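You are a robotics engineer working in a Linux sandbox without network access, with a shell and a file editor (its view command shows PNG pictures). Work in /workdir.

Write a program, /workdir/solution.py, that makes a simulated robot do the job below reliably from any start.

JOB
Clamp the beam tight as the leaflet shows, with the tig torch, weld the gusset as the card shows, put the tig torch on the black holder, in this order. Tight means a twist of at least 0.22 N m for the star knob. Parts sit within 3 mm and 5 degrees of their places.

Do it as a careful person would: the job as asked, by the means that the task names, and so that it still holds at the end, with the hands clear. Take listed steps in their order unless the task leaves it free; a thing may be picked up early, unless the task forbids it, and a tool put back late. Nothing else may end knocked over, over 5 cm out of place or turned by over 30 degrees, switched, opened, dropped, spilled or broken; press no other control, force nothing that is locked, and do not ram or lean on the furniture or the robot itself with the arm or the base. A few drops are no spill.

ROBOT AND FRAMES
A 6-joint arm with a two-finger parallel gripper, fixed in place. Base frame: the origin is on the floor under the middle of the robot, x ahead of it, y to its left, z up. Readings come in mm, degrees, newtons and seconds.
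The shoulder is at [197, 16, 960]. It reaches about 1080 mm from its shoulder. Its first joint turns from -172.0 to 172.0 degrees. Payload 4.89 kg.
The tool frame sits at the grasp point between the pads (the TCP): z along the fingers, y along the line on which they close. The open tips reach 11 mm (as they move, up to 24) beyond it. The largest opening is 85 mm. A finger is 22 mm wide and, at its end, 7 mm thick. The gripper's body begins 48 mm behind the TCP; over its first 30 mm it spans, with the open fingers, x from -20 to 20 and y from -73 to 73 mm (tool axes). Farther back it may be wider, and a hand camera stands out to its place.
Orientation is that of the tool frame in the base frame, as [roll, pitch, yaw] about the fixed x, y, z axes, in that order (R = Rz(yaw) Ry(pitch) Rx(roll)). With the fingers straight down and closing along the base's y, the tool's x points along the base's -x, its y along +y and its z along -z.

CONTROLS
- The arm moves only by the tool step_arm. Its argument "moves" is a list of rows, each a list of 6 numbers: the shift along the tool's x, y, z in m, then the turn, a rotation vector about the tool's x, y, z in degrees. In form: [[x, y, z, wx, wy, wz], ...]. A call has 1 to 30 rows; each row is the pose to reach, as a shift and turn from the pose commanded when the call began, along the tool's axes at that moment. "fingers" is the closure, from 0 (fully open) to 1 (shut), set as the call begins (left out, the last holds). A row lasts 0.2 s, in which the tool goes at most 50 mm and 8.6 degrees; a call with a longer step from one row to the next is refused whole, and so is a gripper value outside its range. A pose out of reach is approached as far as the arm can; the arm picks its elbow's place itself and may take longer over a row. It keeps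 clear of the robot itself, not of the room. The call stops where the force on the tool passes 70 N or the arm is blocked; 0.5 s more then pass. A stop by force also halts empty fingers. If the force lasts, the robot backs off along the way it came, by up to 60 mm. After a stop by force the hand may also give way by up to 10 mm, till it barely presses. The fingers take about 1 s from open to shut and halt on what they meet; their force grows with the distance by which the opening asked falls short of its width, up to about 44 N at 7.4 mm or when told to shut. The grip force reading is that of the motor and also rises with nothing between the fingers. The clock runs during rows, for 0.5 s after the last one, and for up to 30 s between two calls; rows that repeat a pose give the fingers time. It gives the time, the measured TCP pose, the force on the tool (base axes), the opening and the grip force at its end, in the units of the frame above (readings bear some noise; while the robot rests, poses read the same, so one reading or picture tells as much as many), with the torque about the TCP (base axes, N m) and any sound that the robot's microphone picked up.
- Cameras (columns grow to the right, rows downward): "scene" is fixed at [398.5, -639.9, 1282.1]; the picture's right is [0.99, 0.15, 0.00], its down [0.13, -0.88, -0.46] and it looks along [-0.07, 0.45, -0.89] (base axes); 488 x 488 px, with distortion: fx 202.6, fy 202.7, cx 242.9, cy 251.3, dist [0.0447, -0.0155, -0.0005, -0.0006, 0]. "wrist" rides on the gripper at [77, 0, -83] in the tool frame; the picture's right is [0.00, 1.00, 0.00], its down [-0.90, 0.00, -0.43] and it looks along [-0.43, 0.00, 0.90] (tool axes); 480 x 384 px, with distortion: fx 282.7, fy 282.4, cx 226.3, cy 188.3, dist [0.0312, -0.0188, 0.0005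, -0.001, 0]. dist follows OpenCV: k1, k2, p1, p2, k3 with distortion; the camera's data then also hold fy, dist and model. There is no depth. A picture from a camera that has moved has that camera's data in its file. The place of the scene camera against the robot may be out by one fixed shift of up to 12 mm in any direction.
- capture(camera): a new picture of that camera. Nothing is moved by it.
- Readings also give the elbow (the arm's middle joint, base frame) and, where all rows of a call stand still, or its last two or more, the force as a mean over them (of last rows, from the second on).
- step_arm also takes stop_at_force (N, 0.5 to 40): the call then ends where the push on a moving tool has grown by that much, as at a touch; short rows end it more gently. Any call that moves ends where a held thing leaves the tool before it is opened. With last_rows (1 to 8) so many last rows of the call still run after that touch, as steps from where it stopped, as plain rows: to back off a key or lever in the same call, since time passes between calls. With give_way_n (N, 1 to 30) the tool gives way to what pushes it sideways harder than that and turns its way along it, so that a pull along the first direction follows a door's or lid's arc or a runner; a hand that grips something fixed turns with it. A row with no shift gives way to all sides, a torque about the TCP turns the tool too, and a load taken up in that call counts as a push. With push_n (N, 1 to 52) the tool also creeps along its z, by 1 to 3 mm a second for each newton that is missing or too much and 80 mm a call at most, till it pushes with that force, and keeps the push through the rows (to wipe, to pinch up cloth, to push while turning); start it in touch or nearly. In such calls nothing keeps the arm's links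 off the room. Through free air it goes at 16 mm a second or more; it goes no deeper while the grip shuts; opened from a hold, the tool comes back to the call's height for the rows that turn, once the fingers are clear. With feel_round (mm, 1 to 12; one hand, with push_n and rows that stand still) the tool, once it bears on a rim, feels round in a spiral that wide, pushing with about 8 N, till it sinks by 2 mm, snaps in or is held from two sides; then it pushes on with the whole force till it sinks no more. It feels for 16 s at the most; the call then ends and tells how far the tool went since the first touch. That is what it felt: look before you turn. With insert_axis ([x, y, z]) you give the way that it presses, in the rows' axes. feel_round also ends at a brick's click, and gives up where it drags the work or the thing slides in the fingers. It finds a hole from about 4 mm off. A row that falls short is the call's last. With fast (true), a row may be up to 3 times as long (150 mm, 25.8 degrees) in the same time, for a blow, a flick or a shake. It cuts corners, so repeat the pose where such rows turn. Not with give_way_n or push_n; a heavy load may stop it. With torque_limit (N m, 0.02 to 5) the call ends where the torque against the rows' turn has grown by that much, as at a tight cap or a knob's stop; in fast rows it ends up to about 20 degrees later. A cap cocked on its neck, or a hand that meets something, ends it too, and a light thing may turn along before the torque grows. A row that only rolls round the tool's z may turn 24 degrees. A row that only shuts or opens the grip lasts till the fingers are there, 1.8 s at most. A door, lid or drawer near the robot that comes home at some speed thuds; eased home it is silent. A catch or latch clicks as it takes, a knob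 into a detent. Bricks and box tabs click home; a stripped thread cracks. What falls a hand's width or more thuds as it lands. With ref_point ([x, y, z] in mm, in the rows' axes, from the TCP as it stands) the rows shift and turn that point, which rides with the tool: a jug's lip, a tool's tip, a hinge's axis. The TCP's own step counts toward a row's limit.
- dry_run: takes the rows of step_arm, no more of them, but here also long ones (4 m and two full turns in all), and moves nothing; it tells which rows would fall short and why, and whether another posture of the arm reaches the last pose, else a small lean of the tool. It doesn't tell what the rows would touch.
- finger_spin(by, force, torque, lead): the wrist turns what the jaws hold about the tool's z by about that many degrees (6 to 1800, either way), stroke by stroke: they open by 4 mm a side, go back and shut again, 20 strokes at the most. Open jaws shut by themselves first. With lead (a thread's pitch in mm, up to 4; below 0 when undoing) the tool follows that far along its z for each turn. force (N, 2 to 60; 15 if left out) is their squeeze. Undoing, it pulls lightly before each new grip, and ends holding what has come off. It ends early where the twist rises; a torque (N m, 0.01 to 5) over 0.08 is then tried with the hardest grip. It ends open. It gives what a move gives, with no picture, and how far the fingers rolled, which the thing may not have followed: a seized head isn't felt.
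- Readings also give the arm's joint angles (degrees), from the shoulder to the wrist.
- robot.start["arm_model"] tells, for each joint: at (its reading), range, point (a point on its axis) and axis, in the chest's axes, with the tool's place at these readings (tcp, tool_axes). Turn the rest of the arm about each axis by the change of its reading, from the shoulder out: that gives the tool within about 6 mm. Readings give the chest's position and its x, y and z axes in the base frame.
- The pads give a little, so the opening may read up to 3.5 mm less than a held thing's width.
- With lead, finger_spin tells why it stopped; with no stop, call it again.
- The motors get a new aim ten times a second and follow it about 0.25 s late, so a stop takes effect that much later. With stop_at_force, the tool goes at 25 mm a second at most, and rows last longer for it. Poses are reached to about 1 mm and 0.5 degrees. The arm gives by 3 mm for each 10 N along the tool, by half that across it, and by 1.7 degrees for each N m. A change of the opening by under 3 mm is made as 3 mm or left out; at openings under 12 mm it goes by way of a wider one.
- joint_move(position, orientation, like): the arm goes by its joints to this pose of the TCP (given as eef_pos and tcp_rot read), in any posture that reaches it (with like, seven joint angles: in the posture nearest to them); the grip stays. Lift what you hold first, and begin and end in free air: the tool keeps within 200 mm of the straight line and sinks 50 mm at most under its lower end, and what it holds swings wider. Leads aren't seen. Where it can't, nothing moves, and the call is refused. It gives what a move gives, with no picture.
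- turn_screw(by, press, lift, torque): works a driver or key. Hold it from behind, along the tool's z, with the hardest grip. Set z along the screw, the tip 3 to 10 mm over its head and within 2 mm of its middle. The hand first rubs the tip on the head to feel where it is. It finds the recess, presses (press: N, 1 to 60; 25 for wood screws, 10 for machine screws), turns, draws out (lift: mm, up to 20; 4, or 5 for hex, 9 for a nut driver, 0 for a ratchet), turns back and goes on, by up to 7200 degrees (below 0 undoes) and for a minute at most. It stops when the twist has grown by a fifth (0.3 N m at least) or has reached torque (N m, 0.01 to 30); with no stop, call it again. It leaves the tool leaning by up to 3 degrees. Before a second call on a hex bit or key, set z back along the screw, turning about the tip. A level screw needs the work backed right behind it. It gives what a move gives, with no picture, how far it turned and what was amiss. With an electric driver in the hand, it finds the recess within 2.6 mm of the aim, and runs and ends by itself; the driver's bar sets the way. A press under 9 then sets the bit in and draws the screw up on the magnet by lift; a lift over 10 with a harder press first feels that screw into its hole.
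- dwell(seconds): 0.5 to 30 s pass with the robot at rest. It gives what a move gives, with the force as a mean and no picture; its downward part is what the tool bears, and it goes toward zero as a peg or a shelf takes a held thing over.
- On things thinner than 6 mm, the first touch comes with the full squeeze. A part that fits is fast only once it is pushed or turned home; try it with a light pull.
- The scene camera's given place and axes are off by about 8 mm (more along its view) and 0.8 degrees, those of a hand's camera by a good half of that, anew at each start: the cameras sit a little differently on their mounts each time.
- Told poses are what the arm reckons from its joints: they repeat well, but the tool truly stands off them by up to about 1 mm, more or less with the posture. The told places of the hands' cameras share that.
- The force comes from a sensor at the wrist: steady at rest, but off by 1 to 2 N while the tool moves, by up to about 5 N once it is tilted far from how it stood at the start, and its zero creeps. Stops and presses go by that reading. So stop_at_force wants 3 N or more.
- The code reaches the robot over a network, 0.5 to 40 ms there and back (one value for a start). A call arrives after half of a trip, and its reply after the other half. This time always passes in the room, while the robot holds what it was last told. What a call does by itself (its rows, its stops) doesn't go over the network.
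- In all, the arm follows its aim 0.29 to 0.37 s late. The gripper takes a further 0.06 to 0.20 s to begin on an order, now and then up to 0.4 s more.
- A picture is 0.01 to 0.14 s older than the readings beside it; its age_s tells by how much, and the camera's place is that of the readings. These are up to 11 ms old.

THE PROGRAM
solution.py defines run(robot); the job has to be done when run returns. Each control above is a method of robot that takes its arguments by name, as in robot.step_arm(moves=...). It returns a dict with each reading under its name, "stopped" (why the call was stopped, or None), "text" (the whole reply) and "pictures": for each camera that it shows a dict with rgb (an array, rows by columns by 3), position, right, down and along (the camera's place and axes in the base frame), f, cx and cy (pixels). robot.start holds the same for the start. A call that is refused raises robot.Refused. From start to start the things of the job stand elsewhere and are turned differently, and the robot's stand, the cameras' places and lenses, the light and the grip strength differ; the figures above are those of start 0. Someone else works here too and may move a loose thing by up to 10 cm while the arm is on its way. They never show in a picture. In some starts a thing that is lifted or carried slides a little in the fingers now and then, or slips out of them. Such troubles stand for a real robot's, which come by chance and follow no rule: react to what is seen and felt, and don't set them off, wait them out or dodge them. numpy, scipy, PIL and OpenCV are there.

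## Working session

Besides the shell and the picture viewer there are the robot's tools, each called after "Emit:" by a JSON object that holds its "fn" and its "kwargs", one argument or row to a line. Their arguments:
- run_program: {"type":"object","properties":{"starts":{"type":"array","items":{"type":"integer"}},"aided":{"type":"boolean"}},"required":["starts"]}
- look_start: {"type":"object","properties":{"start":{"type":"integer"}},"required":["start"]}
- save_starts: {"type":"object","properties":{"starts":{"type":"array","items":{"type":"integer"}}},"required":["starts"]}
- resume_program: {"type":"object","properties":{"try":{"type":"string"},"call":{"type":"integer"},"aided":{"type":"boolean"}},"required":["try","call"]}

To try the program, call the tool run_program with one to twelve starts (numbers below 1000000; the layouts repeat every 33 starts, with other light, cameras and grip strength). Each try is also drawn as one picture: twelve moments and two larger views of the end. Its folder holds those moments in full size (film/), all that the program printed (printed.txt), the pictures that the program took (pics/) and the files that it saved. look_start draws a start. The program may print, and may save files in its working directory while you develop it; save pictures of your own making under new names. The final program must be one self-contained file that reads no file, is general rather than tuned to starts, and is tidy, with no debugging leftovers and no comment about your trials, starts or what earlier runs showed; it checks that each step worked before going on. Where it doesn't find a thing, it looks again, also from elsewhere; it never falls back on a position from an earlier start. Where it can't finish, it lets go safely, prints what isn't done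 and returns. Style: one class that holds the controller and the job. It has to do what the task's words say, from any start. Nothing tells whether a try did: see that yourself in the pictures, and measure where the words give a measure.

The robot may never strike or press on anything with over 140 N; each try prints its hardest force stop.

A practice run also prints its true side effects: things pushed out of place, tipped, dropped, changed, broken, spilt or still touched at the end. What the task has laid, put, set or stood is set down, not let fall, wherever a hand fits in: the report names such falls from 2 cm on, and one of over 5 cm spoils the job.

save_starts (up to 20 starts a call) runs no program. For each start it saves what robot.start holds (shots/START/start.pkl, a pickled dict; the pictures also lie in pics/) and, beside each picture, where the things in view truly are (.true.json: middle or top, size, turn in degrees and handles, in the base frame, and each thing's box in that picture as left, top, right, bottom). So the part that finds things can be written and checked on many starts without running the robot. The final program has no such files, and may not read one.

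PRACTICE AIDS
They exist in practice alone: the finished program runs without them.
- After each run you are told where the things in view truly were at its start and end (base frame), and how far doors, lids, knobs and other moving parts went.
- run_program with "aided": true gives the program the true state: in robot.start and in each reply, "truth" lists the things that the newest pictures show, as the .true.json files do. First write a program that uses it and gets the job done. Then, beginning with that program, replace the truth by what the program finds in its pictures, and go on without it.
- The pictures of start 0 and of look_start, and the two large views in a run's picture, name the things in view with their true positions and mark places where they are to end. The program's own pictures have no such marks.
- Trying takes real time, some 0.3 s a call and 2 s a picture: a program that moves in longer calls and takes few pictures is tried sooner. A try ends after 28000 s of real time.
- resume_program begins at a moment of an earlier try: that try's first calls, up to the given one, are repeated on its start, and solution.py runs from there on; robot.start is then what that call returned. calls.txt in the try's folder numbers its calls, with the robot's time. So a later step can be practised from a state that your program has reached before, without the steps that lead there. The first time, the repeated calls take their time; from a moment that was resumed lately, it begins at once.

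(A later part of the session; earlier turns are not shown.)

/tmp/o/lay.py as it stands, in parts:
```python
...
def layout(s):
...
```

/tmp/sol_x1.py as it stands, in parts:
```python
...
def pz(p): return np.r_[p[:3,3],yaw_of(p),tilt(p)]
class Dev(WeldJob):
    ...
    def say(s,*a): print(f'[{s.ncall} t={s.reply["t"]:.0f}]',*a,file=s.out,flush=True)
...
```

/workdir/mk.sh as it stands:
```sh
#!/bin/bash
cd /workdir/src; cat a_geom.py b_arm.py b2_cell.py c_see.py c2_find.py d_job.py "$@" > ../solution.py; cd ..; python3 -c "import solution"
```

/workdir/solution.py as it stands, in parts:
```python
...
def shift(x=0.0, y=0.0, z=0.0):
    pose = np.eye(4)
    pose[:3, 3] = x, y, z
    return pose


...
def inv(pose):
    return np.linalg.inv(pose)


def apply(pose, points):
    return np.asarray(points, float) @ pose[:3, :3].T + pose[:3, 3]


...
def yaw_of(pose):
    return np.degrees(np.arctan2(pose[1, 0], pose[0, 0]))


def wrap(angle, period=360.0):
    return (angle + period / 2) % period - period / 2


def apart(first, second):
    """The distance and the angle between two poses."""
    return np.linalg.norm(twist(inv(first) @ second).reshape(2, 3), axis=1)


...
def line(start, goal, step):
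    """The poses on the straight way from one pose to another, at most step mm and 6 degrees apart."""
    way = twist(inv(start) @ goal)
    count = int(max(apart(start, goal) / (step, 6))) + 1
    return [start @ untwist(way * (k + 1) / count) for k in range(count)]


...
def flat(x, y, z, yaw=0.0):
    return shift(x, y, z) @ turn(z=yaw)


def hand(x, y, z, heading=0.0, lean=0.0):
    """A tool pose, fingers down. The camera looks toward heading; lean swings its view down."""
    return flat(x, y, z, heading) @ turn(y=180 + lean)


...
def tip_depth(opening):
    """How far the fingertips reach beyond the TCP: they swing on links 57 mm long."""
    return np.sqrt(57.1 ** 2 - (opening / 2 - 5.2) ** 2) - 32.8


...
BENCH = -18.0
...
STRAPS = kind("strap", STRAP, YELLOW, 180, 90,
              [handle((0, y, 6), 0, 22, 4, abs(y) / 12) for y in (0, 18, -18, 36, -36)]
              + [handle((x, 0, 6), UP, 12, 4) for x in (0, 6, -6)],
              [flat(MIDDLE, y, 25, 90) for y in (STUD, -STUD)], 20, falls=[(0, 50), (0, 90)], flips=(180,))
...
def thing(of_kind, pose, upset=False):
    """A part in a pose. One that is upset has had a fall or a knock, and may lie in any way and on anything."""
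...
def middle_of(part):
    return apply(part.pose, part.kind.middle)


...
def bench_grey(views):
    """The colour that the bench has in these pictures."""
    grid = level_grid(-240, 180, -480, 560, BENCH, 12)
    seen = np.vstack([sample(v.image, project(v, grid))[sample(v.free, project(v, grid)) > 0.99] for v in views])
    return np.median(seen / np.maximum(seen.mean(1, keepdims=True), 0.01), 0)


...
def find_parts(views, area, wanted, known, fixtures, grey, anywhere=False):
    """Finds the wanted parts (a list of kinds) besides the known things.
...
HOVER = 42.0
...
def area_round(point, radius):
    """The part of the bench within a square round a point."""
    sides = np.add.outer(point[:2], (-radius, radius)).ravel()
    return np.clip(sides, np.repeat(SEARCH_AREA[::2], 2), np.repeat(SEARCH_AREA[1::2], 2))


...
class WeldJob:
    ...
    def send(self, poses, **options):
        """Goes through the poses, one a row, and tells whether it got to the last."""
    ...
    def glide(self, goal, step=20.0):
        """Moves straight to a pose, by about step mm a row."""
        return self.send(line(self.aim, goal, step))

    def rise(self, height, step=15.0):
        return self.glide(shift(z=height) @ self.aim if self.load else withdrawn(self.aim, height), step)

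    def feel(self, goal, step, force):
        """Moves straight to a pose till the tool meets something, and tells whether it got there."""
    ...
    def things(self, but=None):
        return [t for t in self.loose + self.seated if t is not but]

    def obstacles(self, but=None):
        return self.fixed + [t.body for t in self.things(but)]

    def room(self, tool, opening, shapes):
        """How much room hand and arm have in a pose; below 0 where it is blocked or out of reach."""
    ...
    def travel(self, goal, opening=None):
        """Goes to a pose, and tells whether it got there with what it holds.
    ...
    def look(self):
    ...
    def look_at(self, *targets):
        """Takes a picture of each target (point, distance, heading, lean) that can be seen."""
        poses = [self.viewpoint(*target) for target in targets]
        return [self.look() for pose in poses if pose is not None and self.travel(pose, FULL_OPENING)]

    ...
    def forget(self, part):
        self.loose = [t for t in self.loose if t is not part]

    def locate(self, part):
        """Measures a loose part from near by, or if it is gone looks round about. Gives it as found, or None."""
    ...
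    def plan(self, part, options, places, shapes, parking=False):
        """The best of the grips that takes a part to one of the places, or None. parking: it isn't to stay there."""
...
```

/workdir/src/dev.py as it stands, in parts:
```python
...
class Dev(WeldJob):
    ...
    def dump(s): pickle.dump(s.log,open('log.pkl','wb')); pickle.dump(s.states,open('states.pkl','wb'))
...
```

View /workdir/v/a.png

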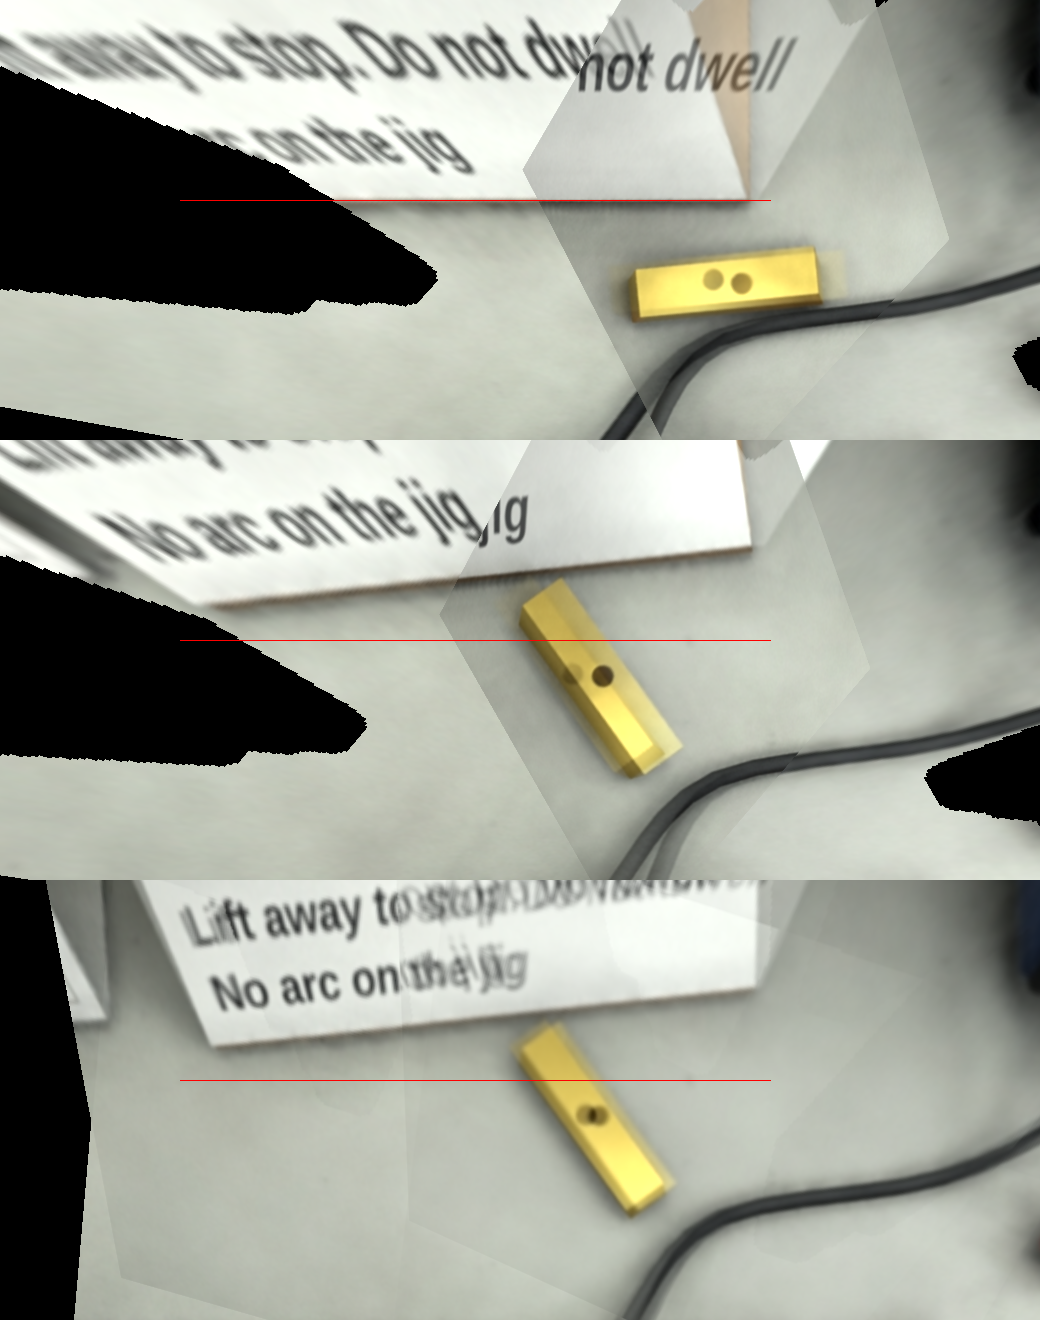

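```bash
cd /workdir; cat > t54.py <<'EOF'
import glob,re
for f in sorted(glob.glob('runs/*/dev.txt')):
    L=open(f).read().split('\n')
    for i,l in enumerate(L):
        if 'plan PUSH' in l and i+2<len(L) and ('felt at' in L[i+1] or 'reply step_arm' in L[i+1]):
            nxt=next((x for x in L[i+1:] if '] locate' in x),'')
            s=int(f.split('start')[1].split('/')[0])
            print(f[5:-8],'L%d'%(s%33),re.sub(r'\s+',' ',l[l.find('PUSH')+5:]),'\n      =>',re.sub(r'\s+',' ',nxt[nxt.find('locate')+7:nxt.find(')]')]))
EOF
python3 t54.py | tail -90; python3 - <<'EOF'
from lay import *
O,a,R,T=layout(11)
for t in T:
    if 'strap' in t['name']: print(t)
EOF
```

```text
024_start70 L4 [-101.2 -213.3 -18. -0.8 0. ] [-121.2 -178.6 -18. -0.8 0. ] [-101.2 -213.3 18.1 -120.8 0. ] c3.2 4s 
      => strap [-120.2 -180.6 -18. -0.8 0. ] -> close [array([-120.1, -179.9, -18. , -0.9, 0. ]
024_start84 L18 [ 194.3 -344.5 -18. 165.2 0. ] [ 154.3 -344.5 -18. 165.2 0. ] [ 191.9 -343.9 20.3 165.2 30. ] c4.1 21s 
      => strap [ 177.8 -347.5 -18. 165.2 0. ] -> WIDE [array([ 175.4, -357.6, -18. , 158.2, 0. ]
024_start84 L18 [ 175.6 -358. -18. 158.1 0. ] [ 135.6 -358. -18. 158.1 0. ] [ 176.5 -364.6 19.6 98.1 10. ] c3.2 11s 
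      => strap [ 137.6 -358.8 -18. 158.1 0. ] -> close [array([ 136.9, -359. , -18. , 157. , 0. ]
025_start15 L15 [116. 308.7 -18. 155. 0. ] [133.3 298.7 -18. 155. 0. ] [116. 308.7 31.1 35. 180. ] c3.0 5s 
      => rib [132.9 299. -18. 155. 0. ] -> m1 upset [array([132.3, 299.8, -18. , 155.7, 0. ]
025_start9 L9 [104. -0.1 -18. 4.8 0. ] [121.3 -10.1 -18. 4.8 0. ] [ 104. -0.1 18.1 -175.2 180. ] c2.9 4s 
      => strap [121.9 -9.9 -18. 4.8 0. ] -> m1 upset [array([121.1, -9.5, -18. , 5.1, 0. ]
026_start107 L8 [ -83.7 -254.9 -18. 16.6 0. ] [ -66.4 -264.9 -18. 16.6 0. ] [ -83.7 -254.9 18.1 -163.4 180. ] c3.0 2s 
      => strap [ -66.7 -264.7 -18. 16.6 0. ] -> m1 [array([ -69.7, -263.2, -18. , 16.4, 0. ]
026_start113 L14 [169.2 140.3 -18. 23.5 0. ] [149.2 140.3 -18. 23.5 0. ] [ 169.2 140.3 31.1 -156.5 180. ] c3.2 3s 
      => rib [150.5 140.3 -18. 23.5 0. ] -> m1 [array([151. , 140.9, -18. , 24.1, 0. ]
026_start99 L0 [-230.5 -319.5 -18. 12.7 0. ] [-230.5 -199.5 -18. 12.7 0. ] [-230.5 -319.5 18.1 -167.3 180. ] c3.8 2s 
      => strap [-230.5 -202.1 -18. 12.7 0. ] -> m1 [array([-230.2, -201.5, -18. , 12.7, 0. ]
028_start100 L1 [-95.8 197.4 -18. -2.2 0. ] [-95. 217.4 -18. -2.2 0. ] [-95.8 197.4 31.1 177.8 180. ] c2.9 6s 
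      => rib [-94. 215.9 -18. -2.2 0. ] -> m1 upset [array([-93.7, 214. , -18. , 177.5, 0. ]
028_start103 L4 [-101.5 -213.3 -18. -0.8 0. ] [-121.5 -178.7 -18. -0.8 0. ] [-101.5 -213.3 18.1 -120.8 180. ] c3.2 4s 
      => strap [-120.1 -179.5 -18. -0.8 0. ] -> m1 [array([-120. , -179.9, -18. , -0.9, 0. ]
028_start121 L22 [-102.5 -265.8 -18. 176.5 0. ] [ -98.9 -205.9 -18. 176.5 0. ] [-102.5 -265.8 18.1 -3.5 180. ] c7.9 18s 
      => strap [ -98.3 -206.8 -18. 176.5 0. ] -> m1 [array([ -98.2, -207.8, -18. , 176.9, 0. ]
028_start121 L22 [ -98.2 -207.8 -18. 176.9 0. ] [-118.2 -173.1 -18. 176.9 0. ] [ -98.2 -207.8 18.1 -3.1 180. ] c3.1 4s 
      => strap [-117. -175.7 -18. 176.9 0. ] -> m1 [array([-117.6, -174.8, -18. , 176.8, 0. ]
028_start122 L23 [ -70.3 -217.3 -18. 70. 0. ] [ -70.3 -237.3 -18. 70. 0. ] [ -72.6 -223.5 19.6 70. 170. ] c3.1 3s 
      => strap [ -69.4 -237. -18. 70. 0. ] -> WIDE [array([ -54.9, -232.5, -18. , 79.8, 0. ]
028_start129 L30 [ 78.1 -366. -18. 115. 0. ] [ -8.5 -316. -18. 115. 0. ] [ 76. -364.6 20.3 -35. 150. ] c5.0 3s 
      => strap [ 43.9 -346.3 -18. 115. 0. ] -> m1 [array([ 44.9, -347. , -18. , 111.5, 0. ]
030_start132 L0 [-230.4 -319.5 -18. 12.7 0. ] [-230.4 -199.5 -18. 12.7 0. ] [-230.4 -319.5 18.1 -167.3 180. ] c3.8 2s 
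      => strap [-230.6 -200.7 -18. 12.7 0. ] -> m1 [array([-230.4, -200.2, -18. , 12.8, 0. ]
030_start134 L2 [ -79.3 -309.5 -18. 171. 0. ] [ -62. -319.5 -18. 171. 0. ] [ -79.3 -309.5 18.1 21. 180. ] c2.9 6s 
      => strap [ -62.4 -319.7 -18. 171. 0. ] -> m1 [array([ -63.4, -319. , -18. , 171.7, 0. ]
030_start150 L18 [ 194.4 -344.7 -18. 165.2 0. ] [ 154.4 -344.7 -18. 165.2 0. ] [ 192. -344. 20.3 165.2 150. ] c4.1 18s 
      => strap [ 175.2 -346.3 -18. 165.2 0. ] -> WIDE [array([ 173.7, -365.9, -18. , 155.7, 0. ]
030_start150 L18 [ 173.5 -365.9 -18. 155.7 0. ] [ 133.5 -365.9 -18. 155.7 0. ] [ 174.1 -372.5 19.6 95.7 170. ] c3.2 8s 
      => strap [ 135.9 -367. -18. 155.7 0. ] -> m1 [array([ 134.9, -366.6, -18. , 152.5, 0. ]
030_start154 L22 [-102.5 -266. -18. 176.6 0. ] [ -99. -206.1 -18. 176.6 0. ] [-102.5 -266. 18.1 -3.4 180. ] c7.8 21s 
      => strap [ -98.3 -207.7 -18. 176.6 0. ] -> m1 [array([ -98.6, -206.9, -18. , 176.6, 0. ]
030_start154 L22 [ -98.6 -206.9 -18. 176.6 0. ] [-118.6 -172.3 -18. 176.6 0. ] [ -98.6 -206.9 18.1 26.6 180. ] c3.1 30s 
      => strap [-116.7 -174.6 -18. 176.6 0. ] -> m1 [array([-117.4, -173.6, -18. , 176.6, 0. ]
030_start162 L30 [ 77.8 -365.7 -18. 115.2 0. ] [ -8.8 -315.7 -18. 115.2 0. ] [ 75.8 -364.3 20.3 -34.8 150. ] c5.0 2s 
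      => strap [ -2.5 -320.5 -18. 115.2 0. ] -> m1 [array([ -4.5, -320.4, -18. , 110.5, 0. ]
032_start136 L4 [-100.9 -213.3 -18. -0.8 0. ] [-120.9 -178.6 -18. -0.8 0. ] [-100.9 -213.3 18.1 -120.8 180. ] c3.2 3s 
      => strap [-119.5 -180.7 -18. -0.8 0. ] -> m1 [array([-120.6, -179.5, -18. , -0.7, 0. ]
032_start143 L11 [ 173.3 -163.2 -18. 5.3 0. ] [ 173.3 -123.2 -18. 5.3 0. ] [ 179.9 -162.6 19.6 -174.7 170. ] c3.5 1s 
      => strap [ 174.8 -125.8 -18. 5.3 0. ] -> WIDE [array([ 183.1, -159.8, -18. , 4.7, 0. ]
032_start143 L11 [ 183.2 -159.9 -18. 4.7 0. ] [173.4 -40.3 -18. 4.7 0. ] [ 189.8 -159.4 19.6 -175.3 170. ] c4.3 2s 
      => strap [174.8 -40.7 -18. 4.7 0. ] -> m1 [array([174.9, -41.4, -18. , 5.3, 0. ]
032_start150 L18 [ 194.4 -344.5 -18. 165.3 0. ] [ 142.4 -374.5 -18. 165.3 0. ] [ 190.9 -366.3 20.4 165.3 160. ] c5.4 10s 
      => strap [ 147.8 -374. -18. 165.3 0. ] -> m1 [array([ 145.6, -374.9, -18. , 164.8, 0. ]
032_start44 L11 [ 173.5 -163.1 -18. 5.3 0. ] [ 173.5 -123.1 -18. 5.3 0. ] [ 180.2 -162.5 19.6 -174.7 170. ] c3.5 3s 
      => strap [ 175.6 -125.2 -18. 5.3 0. ] -> WIDE [array([178.6, -95.4, -18. , 131.9, 0. ]
032_start51 L18 [ 194.2 -344.9 -18. 165.3 0. ] [ 142.3 -374.9 -18. 165.3 0. ] [ 190.7 -366.7 20.4 165.3 160. ] c5.1 17s 
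      => strap [ 148.3 -375.1 -18. 165.3 0. ] -> m1 [array([ 145.9, -376.3, -18. , 164.9, 0. ]
032_start55 L22 [-102.4 -265.6 -18. 176.6 0. ] [ -62.4 -334.9 -18. 176.6 0. ] [-102.4 -265.6 18.1 -3.4 180. ] c4.7 15s 
      => strap [ -81.1 -301.6 -18. 176.6 0. ] -> m1 [array([ -83.1, -297.7, -18. , 176.7, 0. ]
032_start55 L22 [ -83.1 -297.7 -18. 176.7 0. ] [ -83.1 -457.7 -18. 176.7 0. ] [ -83.1 -297.7 18.1 -3.3 180. ] c9.7 16s 
      => strap [ -82.8 -457.4 -18. 176.7 0. ] -> m1 [array([ -82.4, -455.9, -18. , 176.8, 0. ]
032_start63 L30 [ 78.3 -365.9 -18. 115. 0. ] [ -8.3 -315.9 -18. 115. 0. ] [ 76.2 -364.5 20.3 -35. 150. ] c5.0 3s 
      => strap [ 53. -351.6 -18. 115. 0. ] -> m1 [array([ 53.5, -351.8, -18. , 110.4, 0. ]
{'name': 'clamp strap', 'centre': [925.0, -363.0, 746.0], 'size': [22.0, 96.0, 12.0], 'yaw': -175.0, 'tilt': 0, 'foot_top_z': [740.0, 752.0]}
{'name': 'clamp strap', 'centre': [698.0, -441.0, 746.0], 'size': [22.0, 96.0, 12.0], 'yaw': -89.0, 'tilt': 0, 'foot_top_z': [740.0, 752.0], 'box': [-2, 164, 37, 222]}
```

```bash
cd /workdir; cat > src/x7.py <<'EOF'
class Exp(Dev):
    def truth_now(s,tag):
        s.tag='exp '+tag; s.look()
        for t in s.truth or ():
            if 'strap' in t['name'] and 'centre' in t:
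                p=apply(inv(s.frame),t['centre'])
                if p[0]>100: s.say('   TRUE',tag,p,t['yaw'],t['tilt'],'tool',s.tool()[:3,3],'F',s.reply['wrist_force'],'w',s.reply['width'])
    def survey(s,views=(),upset=False):
        views=s.look_at(((173,-163,BENCH),200,0,0),((173,-163,BENCH),200,-60,0)); s.grey=bench_grey(views)
        s.loose+=find_parts(views,area_round((173,-163),30),[STRAPS],s.things(),s.fixed,s.grey)
    def drag(s,plan):
        part=plan.part
        if s.travel(shift(z=HOVER)@plan.start,0):
            s.glide(shift(z=10)@plan.start); s.truth_now('above')
            s.feel(shift(z=-4)@plan.start,2,4); s.truth_now('touch')
            goal=shift(*(plan.end-plan.start)[:3,3])@s.aim
            s.send(line(s.aim,goal,4),push_n=9,stop_at_force=20); s.truth_now('dragged')
            s.forget(part); part=thing(part.kind,shift(*(s.tool()-plan.start)[:2,3])@part.pose,part.upset); s.loose.append(part)
            s.rise(HOVER); s.truth_now('risen')
        return s.locate(part)
    def clamp(s):
        import zlib
        along=(0,0,12,12)[VARIANT(s)%4]; s.say('along',along)
        part=next(t for t in s.loose if t.kind is STRAPS)
        for k in range(4):
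            way=(1,-1)[k%2]
            top=flat(*middle_of(part)[:2],-6,yaw_of(part.pose))@shift(y=along*way)
            tools=[top@hand(0,0,0,h,l)@shift(11*np.sign(l),0,-tip_depth(0)) for h in(0,180) for l in(10,-10)]
            tool=min(tools,key=lambda t:apart(t,hand(180,-162,19.6,-174.7,-10))[1])
            s.say('plan PUSH',pz(part.pose),pz(tool),s.room(tool,0,s.obstacles(but=part)))
            if s.room(tool,0,s.obstacles(but=part))<2 or abs(wrap(yaw_of(part.pose),180))>20: break
            part=s.drag(Record(part=part,start=tool,end=shift(y=40*way)@tool))
            if part is None: break
        raise RuntimeError('experiment over')
def VARIANT(s): return int(abs(s.robot.start['pictures']['wrist']['rgb'].astype(int).sum()))
def run(robot):
    a=Exp(robot)
    try: a.run()
    finally: a.dump()
EOF
python3 - <<'EOF'
from solution import *
np.set_printoptions(suppress=True,precision=1)
top=flat(173.3,-163.2,-6,5.3)
for h in (0,180):
    for l in (10,-10):
        t=top@hand(0,0,0,h,l)@shift(11*np.sign(l),0,-tip_depth(0)); print(h,l,t[:3,3],yaw_of(t))
EOF
```

```text
0 10 [ 166.7 -163.8   19.6] -174.7
0 -10 [ 179.9 -162.6   19.6] -174.7
180 10 [ 179.9 -162.6   19.6] 5.299999999999993
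180 -10 [ 166.7 -163.8   19.6] 5.299999999999993
```

```bash
cd /workdir; sed -i 's/19.6,-174.7,-10/19.6,5.3,-10/' src/x7.py; ./mk.sh dev.py x7.py
```

```text
(no output)
```

Emit:
{"fn": "run_program", "kwargs": {
  "starts": [11,44,77,110,143,209],
  "aided": true
}}

```text
start 11: the program ran to its end; ended at 135 s after 90 calls; force stops 0; side effects: none; picture: runs/036_start11/film.png
truly, at the start (base frame, mm): locating pin middle [647.0, 140.0, 762.0], turned 170.0 degrees; locating pin middle [827.0, 293.0, 762.0], turned 71.0 degrees; locating pin middle [853.0, 83.0, 762.0], turned -62.0 degrees; locating pin middle [626.0, -32.0, 762.0], turned 17.0 degrees; locating pin middle [724.0, 154.0, 762.0], turned 84.0 degrees; locating pin middle [853.0, -74.0, 748.0], turned 89.0 degrees; short square tube middle [548.0, -202.0, 752.0], turned -90.0 degrees; flat bar middle [713.0, 18.0, 752.0], turned 177.0 degrees; channel rib middle [928.0, 73.0, 752.0], turned 84.0 degrees; channel rib middle [660.0, 84.0, 752.0], turned 72.0 degrees; gusset middle [603.0, 254.0, 753.0], turned -24.0 degrees; clamp strap middle [925.0, -363.0, 746.0], turned -175.0 degrees; clamp strap middle [698.0, -441.0, 746.0], turned -89.0 degrees; star knob middle [818.0, -458.0, 752.0], turned 177.0 degrees; star knob middle [885.0, -531.0, 752.0], turned -31.0 degrees; tig torch middle [595.0, -497.0, 805.0], turned -90.0 degrees
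truly, at the end (base frame, mm): locating pin middle [647.0, 140.0, 762.0], turned 170.0 degrees; locating pin middle [827.0, 293.0, 762.0], turned 71.0 degrees; locating pin middle [853.0, 83.0, 762.0], turned -62.0 degrees; locating pin middle [626.0, -32.0, 762.0], turned 17.0 degrees; locating pin middle [724.0, 154.0, 762.0], turned 84.0 degrees; locating pin middle [853.0, -74.0, 748.0], turned 89.0 degrees; short square tube middle [548.0, -202.0, 752.0], turned -90.0 degrees; flat bar middle [713.0, 18.0, 752.0], turned 177.0 degrees; channel rib middle [928.0, 73.0, 752.0], turned 84.0 degrees; channel rib middle [660.0, 84.0, 752.0], turned 72.0 degrees; gusset middle [603.0, 254.0, 753.0], turned -24.0 degrees; clamp strap middle [928.0, -363.0, 746.0], turned -175.0 degrees; clamp strap middle [698.0, -441.0, 746.0], turned -89.0 degrees; star knob middle [818.0, -458.0, 752.0], turned 177.0 degrees; star knob middle [885.0, -531.0, 752.0], turned -31.0 degrees; tig torch middle [595.0, -497.0, 805.0], turned -90.0 degrees
Stopped because experiment over. Not done: clamping the beam, welding the gusset, putting the tig torch on its holder.

start 44: the program ran to its end; ended at 139 s after 92 calls; force stops 0; side effects: none; picture: runs/036_start44/film.png
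truly, at the start (base frame, mm): locating pin middle [647.0, 140.0, 762.0], turned 170.0 degrees; locating pin middle [827.0, 293.0, 762.0], turned 71.0 degrees; locating pin middle [853.0, 83.0, 762.0], turned -62.0 degrees; locating pin middle [626.0, -32.0, 762.0], turned 17.0 degrees; locating pin middle [725.0, 154.0, 762.0], turned 84.0 degrees; locating pin middle [853.0, -74.0, 748.0], turned 89.0 degrees; short square tube middle [548.0, -202.0, 752.0], turned -90.0 degrees; flat bar middle [713.0, 18.0, 752.0], turned 177.0 degrees; channel rib middle [928.0, 72.0, 752.0], turned 84.0 degrees; channel rib middle [660.0, 84.0, 752.0], turned 72.0 degrees; gusset middle [604.0, 254.0, 753.0], turned -24.0 degrees; clamp strap middle [925.0, -363.0, 746.0], turned -175.0 degrees; clamp strap middle [697.0, -441.0, 746.0], turned -89.0 degrees; star knob middle [818.0, -458.0, 752.0], turned 177.0 degrees; star knob middle [884.0, -531.0, 752.0], turned -31.0 degrees; tig torch middle [595.0, -497.0, 805.0], turned -90.0 degrees
truly, at the end (base frame, mm): locating pin middle [647.0, 140.0, 762.0], turned 170.0 degrees; locating pin middle [827.0, 293.0, 762.0], turned 71.0 degrees; locating pin middle [853.0, 83.0, 762.0], turned -62.0 degrees; locating pin middle [725.0, 154.0, 762.0], turned 84.0 degrees; locating pin middle [853.0, -74.0, 748.0], turned 89.0 degrees; short square tube middle [548.0, -202.0, 752.0], turned -90.0 degrees; flat bar middle [713.0, 18.0, 752.0], turned 177.0 degrees; channel rib middle [928.0, 72.0, 752.0], turned 84.0 degrees; gusset middle [604.0, 254.0, 753.0], turned -24.0 degrees; clamp strap middle [929.0, -365.0, 746.0], turned -175.0 degrees; clamp strap middle [697.0, -441.0, 746.0], turned -89.0 degrees; star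 knob middle [818.0, -458.0, 752.0], turned 177.0 degrees; star knob middle [884.0, -531.0, 752.0], turned -31.0 degrees; tig torch middle [595.0, -497.0, 805.0], turned -90.0 degrees; black holder top [595.0, -495.0, 760.0], turned 90.0 degrees; weld card middle [1046.0, -240.0, 851.0], turned -90.0 degrees
Stopped because experiment over. Not done: clamping the beam, welding the gusset, putting the tig torch on its holder.

start 77: the program ran to its end; ended at 110 s after 72 calls; force stops 0; side effects: none; picture: runs/036_start77/film.png
truly, at the start (base frame, mm): locating pin middle [647.0, 140.0, 762.0], turned 170.0 degrees; locating pin middle [827.0, 293.0, 762.0], turned 71.0 degrees; locating pin middle [853.0, 83.0, 762.0], turned -62.0 degrees; locating pin middle [626.0, -32.0, 762.0], turned 17.0 degrees; locating pin middle [724.0, 154.0, 762.0], turned 84.0 degrees; locating pin middle [853.0, -74.0, 748.0], turned 89.0 degrees; short square tube middle [548.0, -202.0, 752.0], turned -90.0 degrees; flat bar middle [713.0, 18.0, 752.0], turned 177.0 degrees; channel rib middle [928.0, 73.0, 752.0], turned 84.0 degrees; channel rib middle [660.0, 84.0, 752.0], turned 72.0 degrees; gusset middle [603.0, 254.0, 753.0], turned -24.0 degrees; clamp strap middle [925.0, -363.0, 746.0], turned -175.0 degrees; clamp strap middle [698.0, -441.0, 746.0], turned -89.0 degrees; star knob middle [818.0, -458.0, 752.0], turned 177.0 degrees; star knob middle [885.0, -531.0, 752.0], turned -31.0 degrees; tig torch middle [595.0, -497.0, 805.0], turned -90.0 degrees
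truly, at the end (base frame, mm): locating pin middle [647.0, 140.0, 762.0], turned 170.0 degrees; locating pin middle [827.0, 293.0, 762.0], turned 71.0 degrees; locating pin middle [853.0, 83.0, 762.0], turned -62.0 degrees; locating pin middle [626.0, -32.0, 762.0], turned 17.0 degrees; locating pin middle [724.0, 154.0, 762.0], turned 84.0 degrees; locating pin middle [853.0, -74.0, 748.0], turned 89.0 degrees; short square tube middle [548.0, -202.0, 752.0], turned -90.0 degrees; flat bar middle [713.0, 18.0, 752.0], turned 177.0 degrees; channel rib middle [928.0, 73.0, 752.0], turned 84.0 degrees; channel rib middle [660.0, 84.0, 752.0], turned 72.0 degrees; gusset middle [603.0, 254.0, 753.0], turned -24.0 degrees; clamp strap middle [928.0, -377.0, 751.0], turned 119.0 degrees; clamp strap middle [698.0, -441.0, 746.0], turned -89.0 degrees; star knob middle [818.0, -458.0, 752.0], turned 177.0 degrees; star knob middle [885.0, -531.0, 752.0], turned -31.0 degrees; weld card middle [1051.0, -238.0, 851.0], turned -88.0 degrees
Stopped because experiment over. Not done: clamping the beam, welding the gusset, putting the tig torch on its holder.

start 110: the program ran to its end; ended at 132 s after 90 calls; force stops 0; side effects: none; picture: runs/036_start110/film.png
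truly, at the start (base frame, mm): locating pin middle [647.0, 140.0, 762.0], turned 170.0 degrees; locating pin middle [827.0, 293.0, 762.0], turned 71.0 degrees; locating pin middle [626.0, -32.0, 762.0], turned 17.0 degrees; locating pin middle [724.0, 154.0, 762.0], turned 84.0 degrees; locating pin middle [853.0, -74.0, 748.0], turned 89.0 degrees; short square tube middle [548.0, -202.0, 752.0], turned -90.0 degrees; flat bar middle [713.0, 18.0, 752.0], turned 177.0 degrees; channel rib middle [928.0, 73.0, 752.0], turned 84.0 degrees; channel rib middle [660.0, 84.0, 752.0], turned 72.0 degrees; gusset middle [603.0, 254.0, 753.0], turned -24.0 degrees; clamp strap middle [925.0, -363.0, 746.0], turned -175.0 degrees; clamp strap middle [698.0, -441.0, 746.0], turned -89.0 degrees; star knob middle [818.0, -458.0, 752.0], turned 177.0 degrees; star knob middle [885.0, -531.0, 752.0], turned -31.0 degrees; tig torch middle [595.0, -497.0, 805.0], turned -90.0 degrees; black holder top [595.0, -495.0, 760.0], turned 90.0 degrees
truly, at the end (base frame, mm): locating pin middle [647.0, 140.0, 762.0], turned 170.0 degrees; locating pin middle [827.0, 293.0, 762.0], turned 71.0 degrees; locating pin middle [853.0, 83.0, 762.0], turned -62.0 degrees; locating pin middle [626.0, -32.0, 762.0], turned 17.0 degrees; locating pin middle [724.0, 154.0, 762.0], turned 84.0 degrees; locating pin middle [853.0, -74.0, 748.0], turned 89.0 degrees; short square tube middle [548.0, -202.0, 752.0], turned -90.0 degrees; flat bar middle [713.0, 18.0, 752.0], turned 177.0 degrees; channel rib middle [928.0, 73.0, 752.0], turned 84.0 degrees; channel rib middle [660.0, 84.0, 752.0], turned 72.0 degrees; gusset middle [603.0, 254.0, 753.0], turned -24.0 degrees; clamp strap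 middle [929.0, -365.0, 746.0], turned -175.0 degrees; clamp strap middle [698.0, -441.0, 746.0], turned -89.0 degrees; star knob middle [818.0, -458.0, 752.0], turned 177.0 degrees; star knob middle [885.0, -531.0, 752.0], turned -31.0 degrees; tig torch middle [595.0, -497.0, 805.0], turned -90.0 degrees
Stopped because experiment over. Not done: clamping the beam, welding the gusset, putting the tig torch on its holder.

start 143: the program ran to its end; ended at 135 s after 90 calls; force stops 0; side effects: none; picture: runs/036_start143/film.png
truly, at the start (base frame, mm): locating pin middle [647.0, 140.0, 762.0], turned 170.0 degrees; locating pin middle [827.0, 293.0, 762.0], turned 71.0 degrees; locating pin middle [853.0, 83.0, 762.0], turned -62.0 degrees; locating pin middle [626.0, -32.0, 762.0], turned 17.0 degrees; locating pin middle [724.0, 154.0, 762.0], turned 84.0 degrees; locating pin middle [853.0, -74.0, 748.0], turned 89.0 degrees; short square tube middle [548.0, -202.0, 752.0], turned -90.0 degrees; flat bar middle [713.0, 18.0, 752.0], turned 177.0 degrees; channel rib middle [928.0, 73.0, 752.0], turned 84.0 degrees; channel rib middle [660.0, 84.0, 752.0], turned 72.0 degrees; gusset middle [603.0, 254.0, 753.0], turned -24.0 degrees; clamp strap middle [925.0, -363.0, 746.0], turned -175.0 degrees; clamp strap middle [698.0, -441.0, 746.0], turned -89.0 degrees; star knob middle [818.0, -458.0, 752.0], turned 177.0 degrees; star knob middle [885.0, -531.0, 752.0], turned -31.0 degrees; tig torch middle [595.0, -497.0, 805.0], turned -90.0 degrees
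truly, at the end (base frame, mm): locating pin middle [853.0, 83.0, 762.0], turned -62.0 degrees; locating pin middle [724.0, 154.0, 762.0], turned 84.0 degrees; locating pin middle [853.0, -74.0, 748.0], turned 89.0 degrees; short square tube middle [548.0, -202.0, 752.0], turned -90.0 degrees; flat bar middle [713.0, 18.0, 752.0], turned 177.0 degrees; channel rib middle [928.0, 73.0, 752.0], turned 84.0 degrees; channel rib middle [660.0, 84.0, 752.0], turned 72.0 degrees; gusset middle [603.0, 254.0, 753.0], turned -24.0 degrees; clamp strap middle [931.0, -362.0, 746.0], turned -175.0 degrees; clamp strap middle [698.0, -441.0, 746.0], turned -89.0 degrees; star knob middle [818.0, -458.0, 752.0], turned 177.0 degrees; star knob middle [885.0, -531.0, 752.0], turned -31.0 degrees; tig torch middle [595.0, -497.0, 805.0], turned -90.0 degrees; black holder top [595.0, -495.0, 760.0], turned 90.0 degrees; weld card middle [1046.0, -240.0, 851.0], turned -90.0 degrees; tig torch lead middle [871.0, -705.0, 754.0]
Stopped because experiment over. Not done: clamping the beam, welding the gusset, putting the tig torch on its holder.

start 209: the program ran to its end; ended at 133 s after 90 calls; force stops 0; side effects: none; picture: runs/036_start209/film.png
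truly, at the start (base frame, mm): locating pin middle [647.0, 140.0, 762.0], turned 170.0 degrees; locating pin middle [827.0, 293.0, 762.0], turned 71.0 degrees; locating pin middle [853.0, 83.0, 762.0], turned -62.0 degrees; locating pin middle [626.0, -32.0, 762.0], turned 17.0 degrees; locating pin middle [725.0, 154.0, 762.0], turned 84.0 degrees; locating pin middle [853.0, -74.0, 748.0], turned 89.0 degrees; short square tube middle [548.0, -202.0, 752.0], turned -90.0 degrees; flat bar middle [713.0, 18.0, 752.0], turned 177.0 degrees; channel rib middle [928.0, 72.0, 752.0], turned 84.0 degrees; channel rib middle [660.0, 84.0, 752.0], turned 72.0 degrees; gusset middle [604.0, 254.0, 753.0], turned -24.0 degrees; clamp strap middle [925.0, -363.0, 746.0], turned -175.0 degrees; clamp strap middle [697.0, -441.0, 746.0], turned -89.0 degrees; star knob middle [818.0, -458.0, 752.0], turned 177.0 degrees; star knob middle [884.0, -531.0, 752.0], turned -31.0 degrees; tig torch middle [595.0, -497.0, 805.0], turned -90.0 degrees
truly, at the end (base frame, mm): locating pin middle [647.0, 140.0, 762.0], turned 170.0 degrees; locating pin middle [827.0, 293.0, 762.0], turned 71.0 degrees; locating pin middle [853.0, 83.0, 762.0], turned -62.0 degrees; locating pin middle [626.0, -32.0, 762.0], turned 17.0 degrees; locating pin middle [725.0, 154.0, 762.0], turned 84.0 degrees; locating pin middle [853.0, -74.0, 748.0], turned 89.0 degrees; short square tube middle [548.0, -202.0, 752.0], turned -90.0 degrees; flat bar middle [713.0, 18.0, 752.0], turned 177.0 degrees; channel rib middle [928.0, 72.0, 752.0], turned 84.0 degrees; channel rib middle [660.0, 84.0, 752.0], turned 72.0 degrees; clamp strap middle [930.0, -364.0, 746.0], turned -175.0 degrees; clamp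 strap middle [697.0, -441.0, 746.0], turned -89.0 degrees; tig torch middle [595.0, -497.0, 805.0], turned -90.0 degrees; black holder top [595.0, -495.0, 760.0], turned 90.0 degrees; weld card middle [1046.0, -240.0, 851.0], turned -90.0 degrees; tig torch lead middle [871.0, -706.0, 754.0]
Stopped because experiment over. Not done: clamping the beam, welding the gusset, putting the tig torch on its holder.
```

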